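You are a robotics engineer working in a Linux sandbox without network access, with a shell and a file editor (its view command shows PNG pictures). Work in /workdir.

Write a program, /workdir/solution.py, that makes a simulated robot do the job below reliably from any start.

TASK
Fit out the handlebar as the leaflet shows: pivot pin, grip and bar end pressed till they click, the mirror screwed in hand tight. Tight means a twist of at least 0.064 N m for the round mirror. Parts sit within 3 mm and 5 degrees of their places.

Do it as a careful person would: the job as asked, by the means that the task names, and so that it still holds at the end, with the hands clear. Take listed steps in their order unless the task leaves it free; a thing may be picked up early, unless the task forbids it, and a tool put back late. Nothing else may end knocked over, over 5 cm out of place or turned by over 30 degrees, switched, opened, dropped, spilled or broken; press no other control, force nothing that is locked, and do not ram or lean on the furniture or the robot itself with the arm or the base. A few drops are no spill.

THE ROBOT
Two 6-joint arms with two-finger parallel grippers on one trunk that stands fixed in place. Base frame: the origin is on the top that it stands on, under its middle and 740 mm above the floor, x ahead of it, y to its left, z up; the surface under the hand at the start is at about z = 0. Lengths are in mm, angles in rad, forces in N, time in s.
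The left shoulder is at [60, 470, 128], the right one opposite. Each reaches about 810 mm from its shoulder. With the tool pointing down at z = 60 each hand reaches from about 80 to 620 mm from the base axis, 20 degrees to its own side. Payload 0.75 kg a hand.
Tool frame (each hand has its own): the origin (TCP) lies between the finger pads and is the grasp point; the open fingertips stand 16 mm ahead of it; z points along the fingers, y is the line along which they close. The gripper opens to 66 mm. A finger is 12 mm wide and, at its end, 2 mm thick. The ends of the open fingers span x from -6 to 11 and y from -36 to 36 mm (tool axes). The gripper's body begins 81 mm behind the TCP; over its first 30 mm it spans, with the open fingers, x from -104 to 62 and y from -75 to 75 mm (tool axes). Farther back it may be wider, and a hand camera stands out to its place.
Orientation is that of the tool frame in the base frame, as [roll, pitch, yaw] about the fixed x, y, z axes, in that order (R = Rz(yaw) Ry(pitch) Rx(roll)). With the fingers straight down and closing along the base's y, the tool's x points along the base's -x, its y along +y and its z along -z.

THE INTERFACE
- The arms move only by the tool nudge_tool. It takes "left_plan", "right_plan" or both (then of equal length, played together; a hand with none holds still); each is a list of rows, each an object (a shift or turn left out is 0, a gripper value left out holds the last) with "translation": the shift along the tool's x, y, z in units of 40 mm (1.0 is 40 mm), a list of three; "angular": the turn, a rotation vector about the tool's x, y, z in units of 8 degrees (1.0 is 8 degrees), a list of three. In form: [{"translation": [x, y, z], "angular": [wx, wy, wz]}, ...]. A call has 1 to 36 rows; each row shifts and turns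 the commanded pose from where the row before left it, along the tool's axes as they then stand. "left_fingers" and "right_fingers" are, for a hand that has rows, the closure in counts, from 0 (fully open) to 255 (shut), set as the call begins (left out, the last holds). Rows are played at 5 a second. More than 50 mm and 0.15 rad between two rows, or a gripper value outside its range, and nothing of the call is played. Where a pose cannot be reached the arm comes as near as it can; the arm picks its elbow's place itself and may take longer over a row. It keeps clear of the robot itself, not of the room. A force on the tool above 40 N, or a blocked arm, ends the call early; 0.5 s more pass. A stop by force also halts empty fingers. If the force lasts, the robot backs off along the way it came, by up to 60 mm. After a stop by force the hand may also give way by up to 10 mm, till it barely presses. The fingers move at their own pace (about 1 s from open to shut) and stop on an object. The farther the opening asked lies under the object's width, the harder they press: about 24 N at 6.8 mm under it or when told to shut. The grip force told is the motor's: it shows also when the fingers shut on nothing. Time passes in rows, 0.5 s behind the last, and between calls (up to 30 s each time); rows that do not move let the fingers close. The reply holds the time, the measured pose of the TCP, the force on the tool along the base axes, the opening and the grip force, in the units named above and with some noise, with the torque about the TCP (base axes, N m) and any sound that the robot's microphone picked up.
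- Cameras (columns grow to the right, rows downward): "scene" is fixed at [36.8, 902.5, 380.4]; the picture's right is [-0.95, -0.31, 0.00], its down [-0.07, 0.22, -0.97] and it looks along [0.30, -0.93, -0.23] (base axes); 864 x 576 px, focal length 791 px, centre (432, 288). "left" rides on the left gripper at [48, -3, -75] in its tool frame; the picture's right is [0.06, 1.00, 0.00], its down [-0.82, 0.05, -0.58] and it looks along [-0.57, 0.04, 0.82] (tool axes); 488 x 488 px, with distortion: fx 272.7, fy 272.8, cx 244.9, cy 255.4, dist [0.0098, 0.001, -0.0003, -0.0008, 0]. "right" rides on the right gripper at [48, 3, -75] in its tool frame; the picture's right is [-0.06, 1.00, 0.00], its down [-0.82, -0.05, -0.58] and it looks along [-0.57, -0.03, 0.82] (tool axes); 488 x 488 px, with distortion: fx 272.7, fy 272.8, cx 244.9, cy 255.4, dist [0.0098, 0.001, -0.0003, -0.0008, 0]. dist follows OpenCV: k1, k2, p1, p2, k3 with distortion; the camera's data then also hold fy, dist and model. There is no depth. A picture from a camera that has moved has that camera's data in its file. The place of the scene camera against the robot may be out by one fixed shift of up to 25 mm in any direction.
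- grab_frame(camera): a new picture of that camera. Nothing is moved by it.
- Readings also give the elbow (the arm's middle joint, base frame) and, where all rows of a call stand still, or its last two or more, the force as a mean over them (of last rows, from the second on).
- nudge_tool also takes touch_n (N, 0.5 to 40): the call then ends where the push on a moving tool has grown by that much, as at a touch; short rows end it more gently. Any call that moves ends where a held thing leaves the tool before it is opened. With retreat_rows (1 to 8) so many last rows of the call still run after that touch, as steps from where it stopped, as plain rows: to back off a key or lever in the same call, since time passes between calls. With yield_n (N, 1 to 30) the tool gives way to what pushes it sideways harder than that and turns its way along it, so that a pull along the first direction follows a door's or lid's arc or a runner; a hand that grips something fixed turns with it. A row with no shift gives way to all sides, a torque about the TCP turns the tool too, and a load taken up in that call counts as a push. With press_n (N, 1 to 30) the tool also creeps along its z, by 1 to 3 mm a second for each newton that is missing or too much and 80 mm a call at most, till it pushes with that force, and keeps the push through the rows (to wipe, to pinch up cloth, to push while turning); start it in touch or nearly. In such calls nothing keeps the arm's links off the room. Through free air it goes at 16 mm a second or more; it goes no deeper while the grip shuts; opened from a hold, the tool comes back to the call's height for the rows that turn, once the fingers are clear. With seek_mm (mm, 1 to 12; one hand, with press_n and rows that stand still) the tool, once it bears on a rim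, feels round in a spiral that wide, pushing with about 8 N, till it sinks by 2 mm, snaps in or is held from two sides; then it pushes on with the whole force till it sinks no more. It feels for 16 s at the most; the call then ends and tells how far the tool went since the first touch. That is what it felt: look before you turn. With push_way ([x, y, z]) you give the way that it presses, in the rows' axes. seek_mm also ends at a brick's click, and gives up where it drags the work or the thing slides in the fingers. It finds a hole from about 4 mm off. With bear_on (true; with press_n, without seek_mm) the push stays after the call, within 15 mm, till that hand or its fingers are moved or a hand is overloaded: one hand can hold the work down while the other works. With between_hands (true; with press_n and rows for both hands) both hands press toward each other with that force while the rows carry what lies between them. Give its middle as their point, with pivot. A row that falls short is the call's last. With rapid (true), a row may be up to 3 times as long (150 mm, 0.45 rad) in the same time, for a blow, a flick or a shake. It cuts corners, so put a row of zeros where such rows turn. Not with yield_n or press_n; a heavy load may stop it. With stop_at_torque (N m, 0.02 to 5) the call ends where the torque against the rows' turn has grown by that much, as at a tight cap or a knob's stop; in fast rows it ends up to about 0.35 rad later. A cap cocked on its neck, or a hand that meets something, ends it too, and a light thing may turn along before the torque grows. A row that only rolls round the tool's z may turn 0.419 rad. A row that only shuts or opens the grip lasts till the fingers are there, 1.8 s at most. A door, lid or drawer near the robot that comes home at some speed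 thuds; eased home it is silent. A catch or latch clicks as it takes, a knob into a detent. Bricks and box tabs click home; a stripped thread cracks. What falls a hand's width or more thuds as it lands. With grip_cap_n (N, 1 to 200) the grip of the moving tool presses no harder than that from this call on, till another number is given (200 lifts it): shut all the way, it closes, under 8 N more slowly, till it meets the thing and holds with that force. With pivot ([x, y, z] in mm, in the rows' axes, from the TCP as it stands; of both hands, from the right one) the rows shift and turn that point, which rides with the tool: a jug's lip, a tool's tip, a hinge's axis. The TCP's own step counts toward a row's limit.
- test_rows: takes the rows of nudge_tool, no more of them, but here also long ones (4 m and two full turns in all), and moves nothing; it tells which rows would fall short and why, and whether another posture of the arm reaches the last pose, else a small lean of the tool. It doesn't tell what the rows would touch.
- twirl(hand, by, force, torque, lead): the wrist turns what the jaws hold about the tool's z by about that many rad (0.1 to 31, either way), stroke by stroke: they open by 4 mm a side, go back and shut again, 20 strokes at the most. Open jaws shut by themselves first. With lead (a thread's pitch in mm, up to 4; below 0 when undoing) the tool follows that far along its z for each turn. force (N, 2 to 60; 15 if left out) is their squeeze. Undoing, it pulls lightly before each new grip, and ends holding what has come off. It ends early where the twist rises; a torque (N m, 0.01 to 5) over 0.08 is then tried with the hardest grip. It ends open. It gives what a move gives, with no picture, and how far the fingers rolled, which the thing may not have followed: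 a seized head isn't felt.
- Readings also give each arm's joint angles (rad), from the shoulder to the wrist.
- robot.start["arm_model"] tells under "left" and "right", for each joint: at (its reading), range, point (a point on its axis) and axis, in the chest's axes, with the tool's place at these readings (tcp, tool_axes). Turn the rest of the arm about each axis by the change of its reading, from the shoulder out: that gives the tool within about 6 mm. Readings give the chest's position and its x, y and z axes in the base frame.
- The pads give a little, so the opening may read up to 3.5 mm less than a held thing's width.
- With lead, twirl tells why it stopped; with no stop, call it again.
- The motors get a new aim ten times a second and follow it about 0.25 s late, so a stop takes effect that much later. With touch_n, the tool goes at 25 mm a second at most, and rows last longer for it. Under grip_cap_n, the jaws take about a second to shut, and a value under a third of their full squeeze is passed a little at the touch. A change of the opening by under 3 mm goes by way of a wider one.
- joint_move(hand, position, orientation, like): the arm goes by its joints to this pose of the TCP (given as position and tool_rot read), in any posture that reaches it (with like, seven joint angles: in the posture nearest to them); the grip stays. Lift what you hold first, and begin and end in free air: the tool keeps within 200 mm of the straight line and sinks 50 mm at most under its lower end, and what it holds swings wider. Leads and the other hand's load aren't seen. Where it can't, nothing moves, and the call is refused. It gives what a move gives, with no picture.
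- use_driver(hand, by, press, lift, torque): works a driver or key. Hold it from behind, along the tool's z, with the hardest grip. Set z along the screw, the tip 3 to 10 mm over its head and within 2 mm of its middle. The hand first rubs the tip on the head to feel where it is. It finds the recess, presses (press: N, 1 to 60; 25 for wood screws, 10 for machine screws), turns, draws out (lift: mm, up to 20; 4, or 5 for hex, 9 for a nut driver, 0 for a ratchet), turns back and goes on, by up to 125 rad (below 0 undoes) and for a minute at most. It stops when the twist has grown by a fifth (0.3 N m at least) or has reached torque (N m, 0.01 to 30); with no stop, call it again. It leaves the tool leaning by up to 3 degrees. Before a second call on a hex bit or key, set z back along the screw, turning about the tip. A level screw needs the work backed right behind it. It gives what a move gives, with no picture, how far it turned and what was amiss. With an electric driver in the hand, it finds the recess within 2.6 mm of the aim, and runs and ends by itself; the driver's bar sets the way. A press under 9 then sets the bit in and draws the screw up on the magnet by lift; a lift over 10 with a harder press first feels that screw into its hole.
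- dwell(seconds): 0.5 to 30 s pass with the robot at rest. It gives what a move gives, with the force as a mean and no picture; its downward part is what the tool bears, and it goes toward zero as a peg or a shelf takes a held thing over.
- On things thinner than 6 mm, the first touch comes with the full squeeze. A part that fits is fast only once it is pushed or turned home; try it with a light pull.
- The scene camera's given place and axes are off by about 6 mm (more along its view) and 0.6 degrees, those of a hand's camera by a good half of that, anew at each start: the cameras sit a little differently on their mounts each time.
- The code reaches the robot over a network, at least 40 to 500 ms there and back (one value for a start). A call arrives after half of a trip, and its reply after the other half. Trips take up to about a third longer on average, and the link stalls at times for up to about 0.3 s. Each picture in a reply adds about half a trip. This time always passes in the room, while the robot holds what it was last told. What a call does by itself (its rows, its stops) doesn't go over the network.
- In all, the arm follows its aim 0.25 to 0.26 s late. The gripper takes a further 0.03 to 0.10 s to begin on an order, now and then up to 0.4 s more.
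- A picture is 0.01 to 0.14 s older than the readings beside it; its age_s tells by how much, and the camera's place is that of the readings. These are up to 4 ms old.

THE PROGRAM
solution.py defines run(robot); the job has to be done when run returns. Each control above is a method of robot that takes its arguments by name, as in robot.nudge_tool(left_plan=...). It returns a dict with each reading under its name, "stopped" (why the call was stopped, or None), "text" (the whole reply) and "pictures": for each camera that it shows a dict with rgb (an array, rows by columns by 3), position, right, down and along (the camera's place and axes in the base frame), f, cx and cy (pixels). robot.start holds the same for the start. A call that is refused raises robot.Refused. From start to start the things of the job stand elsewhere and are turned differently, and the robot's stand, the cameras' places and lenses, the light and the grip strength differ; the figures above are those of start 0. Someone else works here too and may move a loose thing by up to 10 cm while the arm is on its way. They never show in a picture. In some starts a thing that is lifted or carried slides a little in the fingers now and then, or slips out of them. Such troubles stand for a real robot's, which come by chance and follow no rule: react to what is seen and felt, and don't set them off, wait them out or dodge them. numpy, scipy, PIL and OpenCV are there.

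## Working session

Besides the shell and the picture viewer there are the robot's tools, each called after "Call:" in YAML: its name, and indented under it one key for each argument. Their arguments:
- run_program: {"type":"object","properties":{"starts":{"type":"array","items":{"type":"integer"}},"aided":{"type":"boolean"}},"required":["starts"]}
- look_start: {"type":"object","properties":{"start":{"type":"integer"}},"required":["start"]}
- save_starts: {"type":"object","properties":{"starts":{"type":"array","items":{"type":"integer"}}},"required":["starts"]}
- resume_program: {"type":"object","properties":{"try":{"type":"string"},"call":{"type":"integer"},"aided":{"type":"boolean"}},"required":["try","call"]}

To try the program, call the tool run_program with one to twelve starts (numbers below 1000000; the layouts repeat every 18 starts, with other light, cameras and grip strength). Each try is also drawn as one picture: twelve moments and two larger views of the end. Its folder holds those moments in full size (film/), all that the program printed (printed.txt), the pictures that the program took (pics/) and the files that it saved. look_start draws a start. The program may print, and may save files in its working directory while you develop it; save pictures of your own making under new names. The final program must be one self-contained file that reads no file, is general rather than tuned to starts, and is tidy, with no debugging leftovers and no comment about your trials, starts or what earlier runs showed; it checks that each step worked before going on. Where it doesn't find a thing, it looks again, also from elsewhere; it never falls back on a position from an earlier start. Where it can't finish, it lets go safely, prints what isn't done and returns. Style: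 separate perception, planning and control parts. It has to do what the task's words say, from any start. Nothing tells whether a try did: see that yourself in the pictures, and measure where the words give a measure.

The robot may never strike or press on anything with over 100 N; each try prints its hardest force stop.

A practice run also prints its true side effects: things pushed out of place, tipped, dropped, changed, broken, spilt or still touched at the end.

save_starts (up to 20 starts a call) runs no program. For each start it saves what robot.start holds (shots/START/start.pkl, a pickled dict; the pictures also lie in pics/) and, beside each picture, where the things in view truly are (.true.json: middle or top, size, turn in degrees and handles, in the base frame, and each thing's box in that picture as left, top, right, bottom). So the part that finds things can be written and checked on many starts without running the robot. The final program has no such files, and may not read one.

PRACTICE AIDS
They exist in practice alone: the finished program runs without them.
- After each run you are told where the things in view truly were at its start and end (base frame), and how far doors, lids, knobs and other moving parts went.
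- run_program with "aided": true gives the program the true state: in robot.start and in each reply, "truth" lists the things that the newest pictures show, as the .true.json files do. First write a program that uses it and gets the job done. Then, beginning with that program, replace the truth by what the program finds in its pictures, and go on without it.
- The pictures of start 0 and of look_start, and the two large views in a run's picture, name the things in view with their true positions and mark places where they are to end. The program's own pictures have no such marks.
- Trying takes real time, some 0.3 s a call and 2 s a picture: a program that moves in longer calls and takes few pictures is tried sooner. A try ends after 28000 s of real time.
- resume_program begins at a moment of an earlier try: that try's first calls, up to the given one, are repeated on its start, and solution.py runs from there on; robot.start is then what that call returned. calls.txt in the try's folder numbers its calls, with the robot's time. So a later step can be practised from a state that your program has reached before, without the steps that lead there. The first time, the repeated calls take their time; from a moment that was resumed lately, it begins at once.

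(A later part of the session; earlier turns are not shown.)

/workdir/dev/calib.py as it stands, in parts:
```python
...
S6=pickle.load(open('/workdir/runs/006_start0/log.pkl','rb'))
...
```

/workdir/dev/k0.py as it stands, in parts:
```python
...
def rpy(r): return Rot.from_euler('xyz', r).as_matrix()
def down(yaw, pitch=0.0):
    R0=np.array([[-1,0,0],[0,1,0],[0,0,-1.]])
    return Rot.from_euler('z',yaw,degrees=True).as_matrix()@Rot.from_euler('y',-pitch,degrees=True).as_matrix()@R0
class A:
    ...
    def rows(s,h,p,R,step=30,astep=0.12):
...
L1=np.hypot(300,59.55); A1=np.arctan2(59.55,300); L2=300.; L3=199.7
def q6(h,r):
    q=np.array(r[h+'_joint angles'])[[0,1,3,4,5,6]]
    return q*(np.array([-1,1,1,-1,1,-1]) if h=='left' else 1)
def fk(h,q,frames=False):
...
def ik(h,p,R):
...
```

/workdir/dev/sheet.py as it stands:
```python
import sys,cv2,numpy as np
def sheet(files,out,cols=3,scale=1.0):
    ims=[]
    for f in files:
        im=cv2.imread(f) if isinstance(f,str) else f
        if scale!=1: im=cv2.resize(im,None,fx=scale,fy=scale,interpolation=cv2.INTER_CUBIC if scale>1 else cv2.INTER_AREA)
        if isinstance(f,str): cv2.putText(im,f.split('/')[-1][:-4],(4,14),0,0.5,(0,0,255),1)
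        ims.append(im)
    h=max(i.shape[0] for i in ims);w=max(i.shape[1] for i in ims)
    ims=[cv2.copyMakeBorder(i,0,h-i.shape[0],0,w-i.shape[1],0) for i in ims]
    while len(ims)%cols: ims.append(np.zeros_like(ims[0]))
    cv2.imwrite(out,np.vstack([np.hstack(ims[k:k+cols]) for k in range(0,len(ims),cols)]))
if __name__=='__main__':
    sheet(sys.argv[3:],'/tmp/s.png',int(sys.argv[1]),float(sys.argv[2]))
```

```bash
cd /workdir; cp solution.py dev/explore6.py; cat dev/k0.py > solution.py; cat >> solution.py <<'EOF'
def run(robot):
    a=A(robot); log=[]; H=('left','right')
    def rec(tag,r):
        log.append((tag,{h:(a.cmd[h][0].copy(),a.cmd[h][1].copy()) for h in H},{k:v for k,v in r.items() if k not in('pictures','truth')}))
    def both(qs,tag,n=1):
        kw={}
        for h in H:
            p,R=fk(h,qs[h]); kw[h+'_plan']=a.rows(h,p,R,step=49,astep=.149)[:1]; a.cmd[h]=(p,R)
        rec(tag,robot.nudge_tool(**kw))
    rec('start',robot.start)
    P={'left':[([280,120,230],down(-70,10)),([200,300,260],down(-40,0)),([430,200,260],down(-40,15))],
       'right':[([260,-140,170],down(80,20)),([250,-330,150],down(80,20)),([400,-330,150],down(60,0))]}
    for k in range(3):
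        q0={}
        for h in H:
            p,R=P[h][k]; p=np.array(p,float)
            r=robot.joint_move(hand=h,position=list(p),orientation=list(Rot.from_matrix(R).as_euler('xyz')))
            a.cmd[h]=(p,R); q0[h]=ik(h,p,R)
            if k==0: print(r['text'][:1500])
        rec('jm',r); rec('dwell',robot.dwell(seconds=2))
        d=0
        for st in [20,20,3,3,3,1,1,1,'w',-8,-8,-8,-8,-8,-8,-4,-4,-2,-2,-1,-1,'w',6,6,6,6,6,6,6,6,3,3,1,1,'w']:
            if st=='w': rec('dwell',robot.dwell(seconds=4)); continue
            d+=st
            both({h:q0[h]+d*1e-3*np.array([.5,1,.6,.6,.6,.6]) for h in H},st)
    pickle.dump(log,open('log.pkl','wb'))
EOF
```

```text
(no output)
```

Call:
run_program:
  starts: [0]
  aided: true

```text
start 0: the program ran to its end; ended at 143 s after 114 calls; force stops 0; side effects: none; picture: runs/007_start0/film.png
truly, at the start (base frame, mm): handlebar stub middle [308.0, -34.0, 57.0], turned 89.0 degrees; brake lever middle [171.0, 174.0, 6.0], turned 118.0 degrees; blue thrust ring middle [230.0, -299.0, 30.0], turned -61.0 degrees; throttle tube middle [297.0, -367.0, 31.0], turned -80.0 degrees; pivot pin middle [323.0, 168.0, 17.0], turned 3.0 degrees; hand grip middle [381.0, -376.0, 35.0], turned 91.0 degrees; red bar end middle [217.0, -400.0, 29.0], turned 83.0 degrees; round mirror middle [384.0, 302.0, 95.0], turned -77.0 degrees; grip board middle [317.0, -370.0, 12.0], turned -97.0 degrees; lever board middle [300.0, 283.0, 17.0], turned -77.0 degrees; teal t-shirt middle [465.0, 742.0, 38.0], its own corners (two of the hem, then the upper outer ends) [[337.0, 791.0, 6.0], [407.0, 634.0, 6.0], [484.0, 661.0, 18.0], [428.0, 795.0, 5.0]], the middle of its top edge [508.0, 660.0, 8.0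], 13% lying open; washing basket middle [343.0, 734.0, 43.0], turned -90.0 degrees; teal t-shirt middle [213.0, 732.0, 40.0], its own corners (two of the hem, then the upper outer ends) [[278.0, 752.0, 6.0], [266.0, 762.0, 6.0], [298.0, 727.0, 5.0], [249.0, 847.0, 44.0]], the middle of its top edge [165.0, 764.0, 80.0], 12% lying open
truly, at the end (base frame, mm): handlebar stub middle [308.0, -34.0, 57.0], turned 89.0 degrees; brake lever middle [171.0, 174.0, 6.0], turned 118.0 degrees; blue thrust ring middle [230.0, -299.0, 30.0], turned -61.0 degrees; throttle tube middle [297.0, -367.0, 31.0], turned -80.0 degrees; pivot pin middle [323.0, 168.0, 17.0], turned 3.0 degrees; hand grip middle [381.0, -376.0, 35.0], turned 91.0 degrees; round mirror middle [384.0, 302.0, 95.0], turned -77.0 degrees; grip board middle [317.0, -370.0, 12.0], turned -97.0 degrees; lever board middle [300.0, 283.0, 17.0], turned -77.0 degrees; handlebar leaflet middle [589.0, -6.0, 133.0], turned -89.0 degrees
time_s: 1.9
left_position: [281.2, 121.6, 229.7]
left_tool_rot: [3.141, 0.171, 1.929]
left_wrist_force: [1.1, -1.3, 3.5]
left_torque: [0.1, 0.05, 0.03]
left_gripper_width: 66.0
left_finger_force: 0.0
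left_joint angles: [0.986, 0.068, 0.0, 1.492, 0.038, 1.415, -0.23]
left_elbow: [104.1, 404.0, 423.0]
right_position: [353.4, -340.5, 288.9]
right_tool_rot: [-3.14, -0.007, -3.14]
right_wrist_force: [1.7, 0.6, 1.0]
right_torque: [-0.01, 0.07, -0.01]
right_gripper_width: 66.0
right_finger_force: 0.1
right_joint angles: [0.415, -0.106, 0.0, 1.491, 0.002, 1.766, 0.414]
right_elbow: [85.0, -459.2, 433.0]
chest position: [-0.1, -0.0, 128.0]
chest axes: [[1.0, 0.0, 0.0], [0.0, 1.0, 0.0], [0.0, 0.0, 1.0]]
time_s: 3.6
left_position: [281.0, 121.5, 228.9]
left_tool_rot: [-3.141, 0.169, 1.927]
left_wrist_force: [0.9, 0.5, 3.4]
left_torque: [0.11, 0.05, 0.01]
left_gripper_width: 66.0
left_finger_force: 0.0
left_joint angles: [0.988, 0.068, 0.0, 1.494, 0.038, 1.414, -0.23]
left_elbow: [104.1, 403.0, 423.2]
right_position: [261.4, -141.2, 170.4]
right_tool_rot: [3.14, 0.34, -1.756]
right_wrist_force: [1.4, 0.9, 2.9]
right_torque: [-0.2, 0.09, 0.02]
right_gripper_width: 66.0
right_finger_force: 0.0
right_joint angles: [0.946, -0.086, 0.0, 1.904, 0.169, 1.021, -0.508]
right_elbow: [80.2, -442.9, 432.0]
chest position: [-0.1, -0.0, 128.0]
chest axes: [[1.0, 0.0, 0.0], [0.0, 1.0, 0.0], [0.0, 0.0, 1.0]]
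```

```bash
cd /workdir; cat > /tmp/an7.py <<'EOF'
import sys; sys.path.insert(0,'dev')
from k0 import *
np.set_printoptions(suppress=True,linewidth=220,precision=1)
L=pickle.load(open('runs/007_start0/log.pkl','rb'))
for h in('left','right'):
    E=[];T=[];prev=None
    for i,(tag,c,r) in enumerate(L):
        p,R=np.array(r[h+'_position']),rpy(r[h+'_tool_rot']); q=ik(h,p,R); qc=ik(h,*c[h]); J=fk(h,q,True)[2].copy(); J[:3]/=1000
        tau=J.T@np.r_[r[h+'_wrist_force'],r[h+'_torque']]
        if tag=='jm': q0=qc
        if i and (h=='left' and i<39 or h=='right' and i>76): print(h[0],str(tag).ljust(5),'q',(q-q0)*1e3,'e',(qc-q)*1e3,'tau',np.array2string(tau,precision=2))
        if i: E.append(qc-q);T.append(tau)
    E=np.array(E);T=np.array(T)
    for j in range(6):
        k=np.polyfit(E[:,j],T[:,j],1); print(h,j,'K %.1f off %.3f rms %.3f'%(k[0],k[1],np.std(T[:,j]-np.polyval(k,E[:,j]))))
EOF
python /tmp/an7.py; ls -la --time-style=full-iso runs/007_start0 | head
```

```text
l jm    q [ 3.4  1.1  1.7  1.3  2.6 -3.8] e [-3.4 -1.1 -1.7 -1.3 -2.6  3.8] tau [ 0.43 -1.28 -1.03  0.2  -0.01 -0.01]
l dwell q [ 2.6  1.9  2.5  1.7  1.9 -4.6] e [-2.6 -1.9 -2.5 -1.7 -1.9  4.6] tau [ 0.18 -0.75 -0.56  0.1   0.07 -0.01]
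l 20    q [ 7.5 17.3 12.6  6.7  6.1  9.3] e [ 2.5  2.7 -0.6  5.3  5.9  2.7] tau [-0.31 -1.21 -1.25 -0.22 -0.4   0.01]
l 20    q [15.7 40.3 22.9 24.  16.9 17.9] e [ 4.3 -0.3  1.1  0.   7.1  6.1] tau [-0.17 -0.99 -1.37 -0.16 -0.59 -0.01]
l 3     q [18.2 47.5 23.1 25.4 23.6 20.4] e [ 3.3 -4.5  2.7  0.4  2.2  5.4] tau [-0.38 -0.54  0.03 -0.25  0.18 -0.03]
l 3     q [17.8 50.  24.4 26.2 26.8 20. ] e [ 5.2 -4.   3.2  1.4  0.8  7.6] tau [-0.1  -1.31 -1.12 -0.14 -0.28 -0.02]
l 3     q [20.7 51.4 27.4 25.3 27.8 23. ] e [ 3.8 -2.4  2.   4.1  1.6  6.4] tau [-0.2  -1.23 -1.23 -0.16 -0.19 -0.01]
l 1     q [22.4 50.5 31.8 25.6 26.3 25.7] e [ 2.6 -0.5 -1.8  4.4  3.7  4.3] tau [-0.42 -1.14 -1.03 -0.25 -0.15 -0.03]
l 1     q [22.9 52.2 31.4 26.1 26.8 26.1] e [ 2.6 -1.2 -0.8  4.5  3.8  4.5] tau [-0.01 -1.13 -1.29 -0.06 -0.3  -0.04]
l 1     q [23.5 56.1 33.2 34.1 31.5 25.8] e [ 2.5 -4.1 -2.  -2.9 -0.3  5.4] tau [ 0.19 -0.36  0.63  0.07  0.52 -0.01]
l dwell q [24.6 56.2 36.1 33.6 30.7 27. ] e [ 1.4 -4.2 -4.9 -2.4  0.5  4.2] tau [-0.12 -0.58 -0.09 -0.06  0.17 -0.04]
l -8    q [23.2 57.9 33.8 29.7 32.3 27.2] e [ -1.2 -13.9  -7.4  -3.3  -5.9  -0.8] tau [0.26 0.56 1.19 0.16 0.71 0.03]
l -8    q [21.1 57.9 33.  28.  26.3 24.3] e [ -3.1 -21.9 -11.4  -6.4  -4.7  -2.7] tau [0.23 1.06 0.84 0.19 0.19 0.06]
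l -8    q [18.8 57.  30.3 17.7 22.3 21.3] e [ -4.8 -29.  -13.5  -0.9  -5.5  -4.5] tau [0.29 1.2  1.33 0.26 0.46 0.04]
l -8    q [15.  57.  27.4 13.6 16.9 20.1] e [ -5.  -37.  -15.4  -1.6  -4.9  -8.1] tau [0.05 1.92 1.62 0.11 0.33 0.06]
l -8    q [ 8.3 51.3 20.6 11.9  9.1  4.5] e [ -2.3 -39.3 -13.4  -4.7  -1.9   2.7] tau [0.23 1.24 1.18 0.2  0.23 0.03]
l -8    q [ 2.9 42.7 18.   8.4  3.6  0.4] e [ -0.9 -38.7 -15.6  -6.   -1.2   2. ] tau [-0.06  1.62  0.98  0.02 -0.05  0.01]
l -4    q [ 3.1 38.3 16.8  2.6  1.3 -0.6] e [ -3.1 -38.3 -16.8  -2.6  -1.3   0.6] tau [0.37 1.46 1.14 0.3  0.15 0.05]
l -4    q [ 3.  37.8 10.1 -1.2  1.2 -0.3] e [ -5.  -41.8 -12.5  -1.2  -3.6  -2.1] tau [ 0.    1.58  0.86  0.04 -0.06 -0.01]
l -2    q [ 0.9 34.   4.7 -1.5 -0.8 -2.6] e [ -3.9 -40.   -8.3  -2.1  -2.8  -1. ] tau [ 0.41  0.85 -0.43  0.29 -0.69  0.01]
l -2    q [ 0.8 32.4  3.4 -2.4 -1.9 -2.6] e [ -4.8 -40.4  -8.2  -2.4  -2.9  -2.2] tau [ 0.35  1.5   1.11  0.25 -0.08  0.03]
l -1    q [-0.  31.3  0.9 -4.9 -0.7 -3.1] e [ -4.5 -40.3  -6.3  -0.5  -4.7  -2.3] tau [ 0.47  0.97 -0.34  0.29 -0.62  0.02]
l -1    q [-0.1 30.   1.7 -5.4 -2.2 -3.2] e [ -4.9 -40.   -7.7  -0.6  -3.8  -2.8] tau [ 0.19  1.29  0.54  0.19 -0.29  0.01]
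l dwell q [-1.4 27.6 -0.7 -4.4 -1.6 -2.8] e [ -3.6 -37.6  -5.3  -1.6  -4.4  -3.2] tau [ 0.3   0.95  0.08  0.21 -0.48  0.03]
l 6     q [-1.3 27.3 -1.  -4.4 -1.1 -2.7] e [ -0.7 -31.3  -1.4   2.   -1.3   0.3] tau [ 0.13 -0.21 -1.7   0.04 -1.07  0.02]
l 6     q [ 2.1 27.4 -0.3 -4.4 -0.9 -1.3] e [ -1.1 -25.4   1.5   5.6   2.1   2.5] tau [-0.07 -0.58 -2.11 -0.16 -1.37 -0.06]
l 6     q [ 3.4 26.4  7.2  1.  -1.5 -0.7] e [  0.6 -18.4  -2.4   3.8   6.3   5.5] tau [-0.58 -0.44 -1.74 -0.39 -1.13 -0.02]
l 6     q [ 4.4 26.   9.3  6.9  4.7  6.4] e [  2.6 -12.   -0.9   1.5   3.7   2. ] tau [-0.41 -0.19 -1.03 -0.25 -0.77 -0.02]
l 6     q [ 7.6 26.4 15.9 12.   6.8  9. ] e [ 2.4 -6.4 -3.9 -0.   5.2  3. ] tau [-0.25 -1.21 -2.06 -0.21 -0.94 -0.02]
l 6     q [13.5 29.4 18.4 11.7 15.9 15. ] e [-0.5 -3.4 -2.8  3.9 -0.3  0.6] tau [-0.36  0.16  1.2  -0.2   0.68  0.02]
l 6     q [13.5 34.8 18.  20.9 17.7 13.9] e [ 2.5 -2.8  1.2 -1.7  1.5  5.3] tau [-0.07 -0.84 -0.2  -0.08  0.17  0.01]
l 6     q [16.3 35.2 25.2 21.9 19.1 16.7] e [ 2.7  2.8 -2.4  0.9  3.7  6.1] tau [-0.14 -1.06 -1.28 -0.1  -0.45 -0.  ]
l 3     q [17.7 39.  24.9 22.6 22.7 18.1] e [ 2.8  2.  -0.3  2.   1.9  6.5] tau [ 0.19 -1.18 -0.95  0.01 -0.17 -0.04]
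l 3     q [19.2 45.2 27.  22.4 22.7 20.8] e [ 2.8 -1.2 -0.6  4.   3.7  5.6] tau [ 0.25 -0.46 -0.36  0.03 -0.12 -0.02]
l 1     q [20.7 44.9 28.4 22.3 21.6 22.3] e [ 1.8  0.1 -1.4  4.7  5.4  4.7] tau [-0.   -0.85 -0.58 -0.03  0.01 -0.02]
l 1     q [20.8 45.3 31.  24.2 22.2 23.2] e [ 2.2  0.7 -3.4  3.4  5.4  4.4] tau [-0.68 -1.45 -1.36 -0.41 -0.11 -0.04]
l dwell q [23.2 46.5 35.4 21.8 20.4 24. ] e [-0.2 -0.5 -7.8  5.8  7.2  3.6] tau [-0.68 -1.05 -0.85 -0.43  0.06 -0.04]
l jm    q [-5.  21.6 -0.7 -1.4 -4.9  0.3] e [  5.  -21.6   0.7   1.4   4.9  -0.3] tau [-0.07 -0.18 -1.97 -0.1  -1.2   0.03]
left 0 K -35.5 off -0.005 rms 0.228
left 1 K -49.1 off -0.656 rms 0.478
left 2 K -117.6 off -0.727 rms 0.795
left 3 K -32.3 off -0.026 rms 0.128
left 4 K -63.5 off -0.086 rms 0.477
left 5 K -3.3 off 0.003 rms 0.025
r 20    q [ 4.5 21.6 15.6 12.7  7.1  7.3] e [ 5.5 -1.6 -3.6 -0.7  4.9  4.7] tau [-0.29 -0.12  0.36 -0.23  0.16 -0.04]
r 20    q [13.5 41.9 20.  24.6 20.  21.3] e [ 6.5 -1.9  4.  -0.6  4.   2.7] tau [-0.16 -1.06 -1.16 -0.08 -0.37  0.03]
r 3     q [15.6 44.9 22.8 24.3 21.4 21.7] e [ 5.9 -1.9  3.   1.5  4.4  4.1] tau [ 0.01 -1.15 -1.27  0.01 -0.42 -0.01]
r 3     q [17.9 44.6 27.3 25.2 21.3 23.9] e [5.1 1.4 0.3 2.4 6.3 3.7] tau [ 0.02 -0.84 -1.04 -0.05 -0.35 -0.03]
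r 3     q [21.8 46.  32.7 24.6 22.5 26.3] e [ 2.7  3.  -3.3  4.8  6.9  3.1] tau [-0.22 -1.03 -1.14 -0.12 -0.22 -0.02]
r 1     q [23.6 49.7 33.1 24.7 27.  28.5] e [ 1.4  0.3 -3.1  5.3  3.   1.5] tau [ 0.17 -0.48  0.41  0.    0.36 -0.03]
r 1     q [24.9 51.3 33.6 25.2 27.6 28.9] e [ 0.6 -0.3 -3.   5.4  3.   1.7] tau [ 0.07 -0.62 -0.4  -0.01  0.06  0.02]
r 1     q [25.  51.2 34.4 25.2 26.8 29. ] e [ 1.   0.8 -3.2  6.   4.4  2.2] tau [-0.22 -0.62 -0.13 -0.15  0.27 -0.03]
r dwell q [26.8 53.9 33.9 25.9 27.4 30.7] e [-0.8 -1.9 -2.7  5.3  3.8  0.5] tau [-0.3  -0.51 -0.05 -0.2   0.26 -0.03]
r -8    q [27.7 53.8 34.1 24.5 27.6 31. ] e [-5.7 -9.8 -7.7  1.9 -1.2 -4.6] tau [0.08 0.5  1.94 0.06 0.98 0.06]
r -8    q [21.5 53.7 34.1 24.1 25.7 24.8] e [ -3.5 -17.7 -12.5  -2.5  -4.1  -3.2] tau [0.18 0.52 1.39 0.15 0.81 0.03]
r -8    q [16.5 52.4 31.2 19.7 18.3 22.2] e [ -2.5 -24.4 -14.4  -2.9  -1.5  -5.4] tau [-0.21  1.1   1.3  -0.08  0.41  0.03]
r -8    q [13.3 54.  23.4 13.3 19.7 11.6] e [ -3.3 -34.  -11.4  -1.3  -7.7   0.4] tau [0.16 1.23 1.16 0.12 0.21 0.03]
r -8    q [10.  47.9 21.3  6.8  9.6 11.3] e [ -4.  -35.9 -14.1   0.4  -2.4  -4.1] tau [0.11 1.22 0.72 0.1  0.   0.04]
r -8    q [ 6.2 42.4 16.9  3.2  5.7 10. ] e [ -4.2 -38.4 -14.5  -0.8  -3.3  -7.6] tau [ 0.32  1.46  0.93  0.23 -0.16  0.02]
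r -4    q [ 5.9 39.4 13.2 -0.7  5.8 10.5] e [ -5.9 -39.4 -13.2   0.7  -5.8 -10.5] tau [-0.07  1.5   1.05  0.02  0.03  0.05]
r -4    q [-1.5 35.6  7.   1.5  6.8 -6.7] e [ -0.5 -39.6  -9.4  -3.9  -9.2   4.3] tau [ 0.17  1.48  0.75  0.1  -0.16  0.01]
r -2    q [-1.3 32.7  7.4 -1.   1.  -6.1] e [ -1.7 -38.7 -11.   -2.6  -4.6   2.5] tau [ 0.22  1.19  1.13  0.12  0.11 -0.03]
r -2    q [ 0.1 32.6  1.5 -4.6  1.8 -5.8] e [ -4.1 -40.6  -6.3  -0.2  -6.6   1. ] tau [ 0.1   1.3   1.08  0.08  0.02 -0.01]
r -1    q [-1.3 31.3  1.5 -4.8  1.7 -7.2] e [ -3.2 -40.3  -6.9  -0.6  -7.1   1.8] tau [ 0.03  1.2   0.45  0.05 -0.18 -0.01]
r -1    q [-0.7 30.7  0.8 -6.4  1.8 -6.1] e [ -4.3 -40.7  -6.8   0.4  -7.8   0.1] tau [0.09 1.39 1.08 0.11 0.07 0.03]
r dwell q [-1.9 27.8 -2.1 -5.8  0.4 -5.6] e [ -3.1 -37.8  -3.9  -0.2  -6.4  -0.4] tau [ 0.09  0.83  0.16  0.11 -0.28  0.01]
r 6     q [-1.3 28.3 -2.6 -2.2 -0.8 -1.9] e [ -0.7 -32.3   0.2  -0.2  -1.6  -0.5] tau [ 0.12  0.08 -1.53  0.02 -1.02  0.  ]
r 6     q [ 1.8 26.4  2.  -1.8 -0.7  0. ] e [ -0.8 -24.4  -0.8   3.    1.9   1.2] tau [-0.37 -0.02 -1.38 -0.2  -1.09  0.  ]
r 6     q [ 2.  27.4  4.7  5.   1.9  0.6] e [  2.  -19.4   0.1  -0.2   2.9   4.2] tau [-0.08 -0.58 -2.18 -0.07 -1.17  0.  ]
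r 6     q [ 4.9 26.7  8.1  4.8  1.4  4.6] e [  2.1 -12.7   0.3   3.6   7.    3.8] tau [-0.58 -0.56 -1.53 -0.3  -0.84  0.01]
r 6     q [ 5.3 26.2 10.1 11.5  9.7  8.5] e [ 4.7 -6.2  1.9  0.5  2.3  3.5] tau [-0.15 -1.03 -1.78 -0.12 -0.81 -0.04]
r 6     q [11.4 26.5 14.8 12.  11.  14.6] e [ 1.6 -0.5  0.8  3.6  4.6  1. ] tau [-0.2  -0.97 -1.28 -0.16 -0.47 -0.03]
r 6     q [11.7 31.7 17.7 20.6 15.3 14. ] e [ 4.3  0.3  1.5 -1.4  3.9  5.2] tau [-0.34 -1.06 -1.07 -0.21 -0.32  0.03]
r 6     q [15.1 35.8 23.6 20.1 19.6 17.9] e [ 3.9  2.2 -0.8  2.7  3.2  4.9] tau [-0.16 -1.05 -1.2  -0.11 -0.31 -0.01]
r 3     q [17.3 38.8 24.1 21.1 21.6 19.1] e [3.2 2.2 0.5 3.5 3.  5.5] tau [ 0.1  -0.92 -0.89  0.04 -0.21 -0.  ]
r 3     q [17.6 39.8 26.7 28.4 20.6 20.6] e [ 4.4  4.2 -0.3 -2.   5.8  5.8] tau [-0.07 -0.99 -0.82 -0.06 -0.18 -0.02]
r 1     q [19.  41.5 26.  26.8 23.4 20.6] e [3.5 3.5 1.  0.2 3.6 6.4] tau [-0.31 -0.77 -0.79 -0.11 -0.28  0.02]
r 1     q [18.7 44.  26.7 27.8 22.1 20. ] e [ 4.3  2.   0.9 -0.2  5.5  7.6] tau [-0.14 -0.92 -0.88 -0.1  -0.26 -0.01]
r dwell q [18.7 46.9 29.4 27.5 23.8 20.4] e [ 4.3 -0.9 -1.8  0.1  3.8  7.2] tau [ 0.05 -0.54 -0.3  -0.   -0.07 -0.01]
right 0 K -26.7 off -0.034 rms 0.193
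right 1 K -53.2 off -0.618 rms 0.441
right 2 K -143.2 off -0.792 rms 0.534
right 3 K -2.0 off -0.007 rms 0.133
right 4 K -26.9 off -0.118 rms 0.408
right 5 K -3.5 off -0.001 rms 0.026
total 1552
drwxr-xr-x 4 agent agent    4096 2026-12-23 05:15:00.423973284 +0000 .
drwxr-xr-x 8 agent agent    4096 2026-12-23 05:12:54.315973284 +0000 ..
-rw-r--r-- 1 agent agent    2369 1970-01-01 00:00:00.000000000 +0000 calls.txt
drwxr-xr-x 2 agent agent    4096 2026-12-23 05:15:00.387973284 +0000 film
-rw-r--r-- 1 agent agent 1296237 1970-01-01 00:00:00.000000000 +0000 film.png
-rw-r--r-- 1 agent agent  255209 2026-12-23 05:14:50.624379405 +0000 log.pkl
drwxr-xr-x 2 agent agent    4096 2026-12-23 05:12:54.995522632 +0000 pics
-rw-r--r-- 1 agent agent    1404 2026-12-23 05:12:58.299973284 +0000 printed.txt
-rw-r--r-- 1 agent agent    4773 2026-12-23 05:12:54.323200483 +0000 solution.py
```

```bash
cd /workdir; cat dev/k0.py > solution.py; cat >> solution.py <<'EOF'
def run(robot):
    a=A(robot); log=[]; H=('left','right'); rng=np.random.default_rng(int(robot.start['right_position'][0]))
    C=np.array([0,-19.5,-5.5,.5,0,1.5])*1e-3; B=np.array([3.3,19,4.5,2.5,3.5,3.5])*1e-3
    def qm(h): return ik(h,np.array(a.last[h+'_position']),rpy(a.last[h+'_tool_rot']))
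    def play(paths,tag,tg):
        kw={}; before={h:qm(h) for h in H}
        for h in H:
            rows=[]
            for q in paths[h]:
                p,R=fk(h,q); r=a.rows(h,p,R,step=49.9,astep=.1499); assert len(r)==1; rows+=r; a.cmd[h]=(p,R)
            kw[h+'_plan']=rows
        a.last=robot.nudge_tool(**kw)
        log.append((tag,before,tg,paths,{h:qm(h) for h in H},{k:v for k,v in a.last.items() if k not in('pictures','truth','text')}))
    for k in range(9):
        for h in H:
            s=1 if h=='left' else -1
            while 1:
                p=np.array([rng.uniform(180,420),s*rng.uniform(130,420),rng.uniform(210,260) if s>0 else rng.uniform(140,200)]); R=down(-s*rng.uniform(10,90),rng.uniform(-5,35))
                q=ik(h,p,R)
                if q is not None and .5<q[2]<2.4 and .4<q[4]<2: break
            a.last=robot.joint_move(hand=h,position=list(p),orientation=list(Rot.from_matrix(R).as_euler('xyz'))); a.cmd[h]=(p,R)
        for m in range(7):
            tg={};paths={};hold=[0,1,2][m%3]
            for h in H:
                d=rng.choice([-1,1],6)*rng.uniform(1.5,9,6)*1e-3*(rng.random(6)<.75); tg[h]=qm(h)+d
                paths[h]=[tg[h]+C+np.sign(d)*B]*(1+hold)+[tg[h]+C]
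            play(paths,hold,tg)
        play({h:[paths[h][-1]]*5 for h in H},'rest',{h:qm(h) for h in H})
    pickle.dump(log,open('log.pkl','wb'))
EOF
```

```text
(no output)
```

Call:
run_program:
  starts: [0,10,28]
  aided: true

```text
start 0: the program ran to its end; ended at 125 s after 90 calls; force stops 0; side effects: none; picture: runs/008_start0/film.png
truly, at the start (base frame, mm): handlebar stub middle [308.0, -34.0, 57.0], turned 89.0 degrees; brake lever middle [171.0, 174.0, 6.0], turned 118.0 degrees; blue thrust ring middle [230.0, -299.0, 30.0], turned -61.0 degrees; throttle tube middle [297.0, -367.0, 31.0], turned -80.0 degrees; pivot pin middle [323.0, 168.0, 17.0], turned 3.0 degrees; hand grip middle [381.0, -376.0, 35.0], turned 91.0 degrees; red bar end middle [217.0, -400.0, 29.0], turned 83.0 degrees; round mirror middle [384.0, 302.0, 95.0], turned -77.0 degrees; grip board middle [317.0, -370.0, 12.0], turned -97.0 degrees; lever board middle [300.0, 283.0, 17.0], turned -77.0 degrees; teal t-shirt middle [465.0, 742.0, 38.0], its own corners (two of the hem, then the upper outer ends) [[337.0, 791.0, 6.0], [407.0, 634.0, 6.0], [484.0, 661.0, 18.0], [428.0, 795.0, 5.0]], the middle of its top edge [508.0, 660.0, 8.0], 13% lying open; washing basket middle [343.0, 734.0, 43.0], turned -90.0 degrees; teal t-shirt middle [213.0, 732.0, 40.0], its own corners (two of the hem, then the upper outer ends) [[278.0, 752.0, 6.0], [266.0, 762.0, 6.0], [298.0, 727.0, 5.0], [249.0, 847.0, 44.0]], the middle of its top edge [165.0, 764.0, 80.0], 12% lying open
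truly, at the end (base frame, mm): handlebar stub middle [308.0, -34.0, 57.0], turned 89.0 degrees; brake lever middle [171.0, 174.0, 6.0], turned 118.0 degrees; blue thrust ring middle [230.0, -299.0, 30.0], turned -61.0 degrees; throttle tube middle [297.0, -367.0, 31.0], turned -80.0 degrees; pivot pin middle [323.0, 168.0, 17.0], turned 3.0 degrees; hand grip middle [381.0, -376.0, 35.0], turned 91.0 degrees; red bar end middle [217.0, -400.0, 29.0], turned 83.0 degrees; round mirror middle [384.0, 302.0, 95.0], turned -77.0 degrees; grip board middle [317.0, -370.0, 12.0], turned -97.0 degrees; lever board middle [300.0, 283.0, 17.0], turned -77.0 degrees; handlebar leaflet middle [589.0, -6.0, 133.0], turned -89.0 degrees

start 10: the program ran to its end; ended at 143 s after 90 calls; force stops 0; side effects: none; picture: runs/008_start10/film.png
truly, at the start (base frame, mm): handlebar stub middle [328.0, -48.0, 57.0], turned -90.0 degrees; brake lever middle [141.0, 172.0, 6.0], turned -70.0 degrees; blue thrust ring middle [181.0, -341.0, 30.0], turned -35.0 degrees; throttle tube middle [271.0, -372.0, 31.0], turned -53.0 degrees; pivot pin middle [453.0, 64.0, 17.0], turned 176.0 degrees; hand grip middle [351.0, -343.0, 35.0], turned 118.0 degrees; red bar end middle [215.0, -437.0, 29.0], turned 110.0 degrees; round mirror middle [387.0, 296.0, 95.0], turned -89.0 degrees; lever board middle [301.0, 294.0, 17.0], turned -89.0 degrees; grip board middle [290.0, -365.0, 12.0], turned -70.0 degrees; teal t-shirt middle [213.0, 732.0, 40.0], its own corners (two of the hem, then the upper outer ends) [[278.0, 752.0, 6.0], [266.0, 762.0, 6.0], [298.0, 727.0, 5.0], [249.0, 847.0, 44.0]], the middle of its top edge [165.0, 764.0, 80.0], 12% lying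 open; washing basket middle [343.0, 734.0, 43.0], turned -90.0 degrees; teal t-shirt middle [465.0, 742.0, 38.0], its own corners (two of the hem, then the upper outer ends) [[337.0, 791.0, 6.0], [407.0, 634.0, 6.0], [484.0, 661.0, 18.0], [428.0, 795.0, 5.0]], the middle of its top edge [508.0, 660.0, 8.0], 13% lying open
truly, at the end (base frame, mm): handlebar stub middle [328.0, -48.0, 57.0], turned -90.0 degrees; brake lever middle [141.0, 172.0, 6.0], turned -70.0 degrees; blue thrust ring middle [181.0, -341.0, 30.0], turned -35.0 degrees; throttle tube middle [271.0, -372.0, 31.0], turned -53.0 degrees; pivot pin middle [453.0, 64.0, 17.0], turned 176.0 degrees; hand grip middle [351.0, -343.0, 35.0], turned 118.0 degrees; red bar end middle [215.0, -437.0, 29.0], turned 110.0 degrees; round mirror middle [387.0, 296.0, 95.0], turned -89.0 degrees; grip board middle [290.0, -365.0, 12.0], turned -70.0 degrees; lever board middle [301.0, 294.0, 17.0], turned -89.0 degrees; handlebar leaflet middle [601.0, -67.0, 133.0], turned -91.0 degrees; washing basket middle [343.0, 734.0, 43.0], turned -90.0 degrees; teal t-shirt middle [465.0, 742.0, 38.0], its own corners (two of the hem, then the upper outer ends) [[337.0, 791.0, 6.0], [407.0, 634.0, 6.0], [484.0, 661.0, 18.0], [428.0, 795.0, 5.0]], the middle of its top edge [508.0, 660.0, 8.0], 13% lying open; teal t-shirt middle [213.0, 732.0, 40.0], its own corners (two of the hem, then the upper outer ends) [[278.0, 752.0, 6.0], [266.0, 762.0, 6.0], [298.0, 727.0, 5.0], [249.0, 847.0, 44.0]], the middle of its top edge [165.0, 764.0, 80.0], 12% lying open

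start 28: the program ran to its end; ended at 123 s after 90 calls; force stops 0; side effects: none; picture: runs/008_start28/film.png
truly, at the start (base frame, mm): handlebar stub middle [328.0, -48.0, 57.0], turned -90.0 degrees; brake lever middle [141.0, 172.0, 6.0], turned -70.0 degrees; blue thrust ring middle [181.0, -341.0, 30.0], turned -35.0 degrees; throttle tube middle [271.0, -372.0, 31.0], turned -53.0 degrees; pivot pin middle [453.0, 64.0, 17.0], turned 176.0 degrees; hand grip middle [351.0, -343.0, 35.0], turned 118.0 degrees; red bar end middle [215.0, -437.0, 29.0], turned 110.0 degrees; round mirror middle [387.0, 296.0, 95.0], turned -89.0 degrees; grip board middle [290.0, -365.0, 12.0], turned -70.0 degrees; lever board middle [301.0, 294.0, 17.0], turned -89.0 degrees; teal t-shirt middle [465.0, 742.0, 38.0], its own corners (two of the hem, then the upper outer ends) [[337.0, 791.0, 6.0], [407.0, 634.0, 6.0], [484.0, 661.0, 18.0], [428.0, 795.0, 5.0]], the middle of its top edge [508.0, 660.0, 8.0], 13% lying open; washing basket middle [343.0, 734.0, 43.0], turned -90.0 degrees; teal t-shirt middle [213.0, 732.0, 40.0], its own corners (two of the hem, then the upper outer ends) [[278.0, 752.0, 6.0], [266.0, 762.0, 6.0], [298.0, 727.0, 5.0], [249.0, 847.0, 44.0]], the middle of its top edge [165.0, 764.0, 80.0], 12% lying open
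truly, at the end (base frame, mm): handlebar stub middle [328.0, -48.0, 57.0], turned -90.0 degrees; brake lever middle [141.0, 172.0, 6.0], turned -70.0 degrees; blue thrust ring middle [181.0, -341.0, 30.0], turned -35.0 degrees; throttle tube middle [271.0, -372.0, 31.0], turned -53.0 degrees; pivot pin middle [453.0, 64.0, 17.0], turned 176.0 degrees; hand grip middle [351.0, -343.0, 35.0], turned 118.0 degrees; red bar end middle [215.0, -437.0, 29.0], turned 110.0 degrees; round mirror middle [387.0, 296.0, 95.0], turned -89.0 degrees; lever board middle [301.0, 294.0, 17.0], turned -89.0 degrees; grip board middle [290.0, -365.0, 12.0], turned -70.0 degrees; handlebar leaflet middle [601.0, -67.0, 133.0], turned -91.0 degrees
```

```bash
cd /workdir; cat > /tmp/an8.py <<'EOF'
import sys,glob; sys.path.insert(0,'dev')
from k0 import *
np.set_printoptions(suppress=True,linewidth=220,precision=1)
for f in sorted(glob.glob('runs/0[01][089]_*/log.pkl')):
  L=pickle.load(open(f,'rb')); print(f)
  for h in('left','right'):
    tag=np.array([-1 if l[0]=='rest' else l[0] for l in L]); d=np.array([l[2][h]-l[1][h] for l in L])*1e3; e=np.array([l[4][h]-l[2][h] for l in L])*1e3; q=np.array([l[4][h] for l in L])
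    raw=np.array([q6(h,l[5]) for l in L]); 
    print(h,'raw-ik',((raw-q)*1e3).mean(0),((raw-q)*1e3).std(0),'rest',e[tag<0].std(0))
    for nm,s in(('+',d>0),('-',d<0),('0',d==0)):
        print('  ',nm,*['hold%d %s'%(t,np.array([e[s[:,j]&(tag==t),j].mean() for j in range(6)])) for t in (0,1,2)],'sd',np.array([e[s[:,j]&(tag>0),j].std() for j in range(6)]))
    g=L1*np.sin(q[:,1]+A1); g2=300*np.sin(q[:,1]+q[:,2]); tz=np.array([fk(h,x)[0][:2]-[60,470 if h=='left' else -470] for x in q]); rr=np.hypot(*tz.T)
    for sg in(1,-1):
        s=(d[:,1]*sg>0)&(tag>0); X=np.c_[np.ones(len(g)),g/100,(rr-g-300)/100][s]; c=np.linalg.lstsq(X,e[s,1],rcond=None)[0]; print('   shoulder',sg,c,np.std(e[s,1]-X@c).round(1))
EOF
python /tmp/an8.py
```

```text
runs/008_start0/log.pkl
left raw-ik [ 0.   0.3 -0.3  0.3  0.7  0.9] [0.8 0.8 0.9 1.1 0.9 1.1] rest [0.5 0.8 1.4 0.5 1.5 0.7]
   + hold0 [-1.  -5.5 -1.3  2.  -0.3  0.7] hold1 [ 1.6 -1.1 -1.4  1.9 -2.6  1.6] hold2 [ 0.6 -2.5 -2.2  0.8  0.1  2.7] sd [2.8 2.1 2.1 2.4 3.  3. ]
   - hold0 [ 1.8 -2.2  4.1  2.5  1.2  2.1] hold1 [-0.  -5.7  4.   1.1  2.5  1.3] hold2 [-1.3 -8.6  5.   2.8  0.6 -0.4] sd [2.1 7.5 1.3 2.6 2.7 3.2]
   0 hold0 [-0.1  0.  -0.2  0.7  0.2  0.3] hold1 [-0.3 -0.3 -0.2  0.9  0.2  nan] hold2 [-0.5 -1.1 -0.4  1.9 -0.1  nan] sd [1.3 1.6 1.3 1.5 1.1 nan]
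   shoulder 1 [-1.9  0.3 -1.5] 2.1
   shoulder -1 [-8.4  8.3  3.8] 2.1
right raw-ik [ 0.1  0.2 -0.2 -0.4  0.7 -0.7] [0.9 0.7 0.7 0.9 0.9 1.1] rest [1.4 0.7 0.8 1.5 0.5 1.4]
   + hold0 [-1.3 -3.7 -2.7  0.2 -1.8  1. ] hold1 [ 1.5 -2.7 -1.9 -0.7  1.1  4.5] hold2 [-0.2 -0.9 -1.8  1.8 -0.1  2.6] sd [1.8 3.6 2.  1.9 2.  3.3]
   - hold0 [ 0.  -3.6  4.6  0.4  1.5  0.4] hold1 [ 0.2 -5.2  2.1 -1.3  0.7 -0.3] hold2 [ -0.1 -12.    2.9  -0.7   0.8  -3.2] sd [3.2 9.3 1.  2.9 3.  2.9]
   0 hold0 [-0.1  0.5  0.6  1.6 -1.3  1.2] hold1 [-0.7 -0.8  1.3  0.9  0.4 -1.6] hold2 [ 0.7 -0.8  0.4 -0.4 -0.8  0.9] sd [0.9 1.2 0.8 2.1 1.5 2.3]
   shoulder 1 [-1.3  2.3 -3.8] 1.6
   shoulder -1 [-8.1  9.3  0.3] 2.4
runs/008_start10/log.pkl
left raw-ik [-0.1  0.  -0.1  0.5  0.4  0.7] [0.8 0.9 1.  1.  1.1 1.2] rest [0.2 0.5 1.6 0.7 1.4 1.1]
   + hold0 [-0.1 -5.  -2.6  1.7 -1.5  0.6] hold1 [ 0.2 -1.7 -2.3  2.9  0.6  2.3] hold2 [ 1.1 -2.3 -0.7  2.9 -1.   4.6] sd [2.2 2.  2.9 2.  3.1 2.7]
   - hold0 [-0.2 -0.9  4.7  2.3  3.9  0.8] hold1 [ 0.7 -7.6  4.3  0.3  0.   0.4] hold2 [ 0.5 -7.9  3.1  0.5  2.4  0.7] sd [1.4 4.5 2.6 2.3 2.7 2.7]
   0 hold0 [ 0.1 -0.5  0.1  1.9  0.5  1.4] hold1 [ 0.2 -0.7 -0.1  5.4  0.9  2.4] hold2 [-0.2 -0.8 -0.   1.1  1.3  2.2] sd [1.3 1.4 1.1 3.  1.9 1.4]
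   shoulder 1 [-2.7  3.3  4.6] 1.4
   shoulder -1 [-12.5   9.1   6.5] 2.2
right raw-ik [ 0.3  0.2 -0.2 -0.4  0.6 -0.5] [0.8 0.8 0.8 1.  0.9 1.2] rest [0.7 0.5 0.8 1.  0.8 1.2]
   + hold0 [-0.4 -5.9 -2.4 -0.3 -0.5  1.4] hold1 [-0.8 -3.8 -0.6 -0.9  1.2  0.6] hold2 [ 1.7 -3.3 -1.4 -1.7  2.2  1.6] sd [3.2 2.4 2.  2.7 2.  3. ]
   - hold0 [ 0.2 -1.   3.7  0.2  2.6  1.3] hold1 [-0.1 -4.   1.8 -2.6  1.5  2.1] hold2 [-0.1 -6.4  2.6 -2.   0.9  1. ] sd [1.7 4.8 3.  2.6 1.2 3.2]
   0 hold0 [-0.4  0.2 -0.  -1.6  1.  -0.4] hold1 [-0.1 -0.5  0.3 -1.2  0.2  1.9] hold2 [-0.1 -0.1 -1.9 -0.9  1.1  5.6] sd [1.  0.6 0.9 1.8 2.1 3.6]
   shoulder 1 [-1.4  0.4 -6.4] 1.8
   shoulder -1 [-8.2  7.   6.6] 3.0
runs/008_start28/log.pkl
left raw-ik [ 0.   0.3 -0.3  0.3  0.9  0.8] [0.9 0.7 0.9 1.2 0.9 1.3] rest [1.1 0.7 0.8 1.4 0.7 1.6]
   + hold0 [-0.5 -5.3 -3.5  0.7  0.  -0. ] hold1 [ 0.9 -2.2  0.7  2.4  1.6  1.4] hold2 [-0.7 -2.7 -1.2  2.4  1.1  0.2] sd [1.7 2.4 1.9 3.  3.6 2.9]
   - hold0 [-0.  -5.7  5.5  3.6  2.4  0.4] hold1 [ -2.3 -16.9   2.3   4.    1.2  -0.7] hold2 [  0.1 -15.1   3.3   3.1   1.5   0.5] sd [3.  4.8 2.3 2.6 2.  3.1]
   0 hold0 [-1.3 -1.8  0.1  2.  -0.6  1.5] hold1 [-0.2 -2.2 -0.8  1.2  0.7  0.3] hold2 [-0.6 -1.5  0.4  2.  -1.  -0.9] sd [0.9 2.2 1.4 2.2 2.1 2.3]
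   shoulder 1 [-2.2  2.6  0.6] 2.0
   shoulder -1 [-12.8   7.7   4.4] 2.0
right raw-ik [ 0.1  0.2 -0.4 -0.1  0.7 -0.7] [0.7 0.7 0.9 0.9 1.  1.2] rest [1.2 0.4 0.8 0.6 0.9 1.3]
   + hold0 [-0.3 -6.  -1.8 -1.2 -1.6  0.6] hold1 [-0.3 -2.3 -2.2  0.2  0.5  1.4] hold2 [ 0.5 -2.2 -0.1 -0.9 -0.3  1.9] sd [1.9 2.8 2.1 1.9 2.  2.3]
   - hold0 [1.4 0.8 4.9 0.2 0.3 0.7] hold1 [-1.7 -2.4  1.9  0.4  1.3 -1.2] hold2 [ 1.  -5.6  3.9 -0.1  0.1  2.4] sd [2.7 8.5 2.2 1.5 2.1 4.2]
   0 hold0 [-1.8 -0.6 -0.1  0.3 -0.3  1.3] hold1 [-0.1 -0.3 -0.9 -0.4 -0.   0.7] hold2 [ 0.4 -0.4  0.4 -0.5 -2.9  1.7] sd [0.5 0.5 0.8 1.2 1.8 2.2]
   shoulder 1 [-2.2  2.  -1.5] 1.7
   shoulder -1 [-6.8  7.8 -0.6] 2.7/tmp/an8.py:11: RuntimeWarning: Mean of empty slice.
  print('  ',nm,*['hold%d %s'%(t,np.array([e[s[:,j]&(tag==t),j].mean() for j in range(6)])) for t in (0,1,2)],'sd',np.array([e[s[:,j]&(tag>0),j].std() for j in range(6)]))
numpy/_core/_methods.py:144: RuntimeWarning: invalid value encountered in scalar divide
  ret = ret.dtype.type(ret / rcount)
numpy/_core/_methods.py:222: RuntimeWarning: Degrees of freedom <= 0 for slice
  ret = _var(a, axis=axis, dtype=dtype, out=out, ddof=ddof,
numpy/_core/_methods.py:180: RuntimeWarning: invalid value encountered in divide
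  arrmean = um.true_divide(arrmean, div, out=arrmean,
numpy/_core/_methods.py:214: RuntimeWarning: invalid value encountered in scalar divide
  ret = ret.dtype.type(ret / rcount)
```

```bash
cd /workdir
cat > /tmp/v.py <<'EOF'
exec(open('/workdir/dev/calib.py').read())
ims=[S6[i][3]['rgb'][...,::-1].copy() for i in (51,52,53,54,55,56,11,16,22,27,30,32)]
ims=[(255*(i/255)**.75).astype('uint8') for i in ims]
sheet(ims,'/tmp/s.png',4,.9)
EOF
python /tmp/v.py; ls runs/002_start0/pics runs/003_start0/pics | head -40
```

```text
runs/002_start0/pics:
000_left.json
000_left.png
000_right.json
000_right.png
000_scene.json
000_scene.png
004_right.json
004_right.png
007_right.json
007_right.png
009_right.json
009_right.png
011_right.json
011_right.png
014_right.json
014_right.png
016_right.json
016_right.png
018_right.json
018_right.png
020_right.json
020_right.png

runs/003_start0/pics:
000_left.json
000_left.png
000_right.json
000_right.png
000_scene.json
000_scene.png
011_left.json
011_left.png
013_left.json
013_left.png
015_left.json
015_left.png
019_left.json
019_left.png
021_left.json
```

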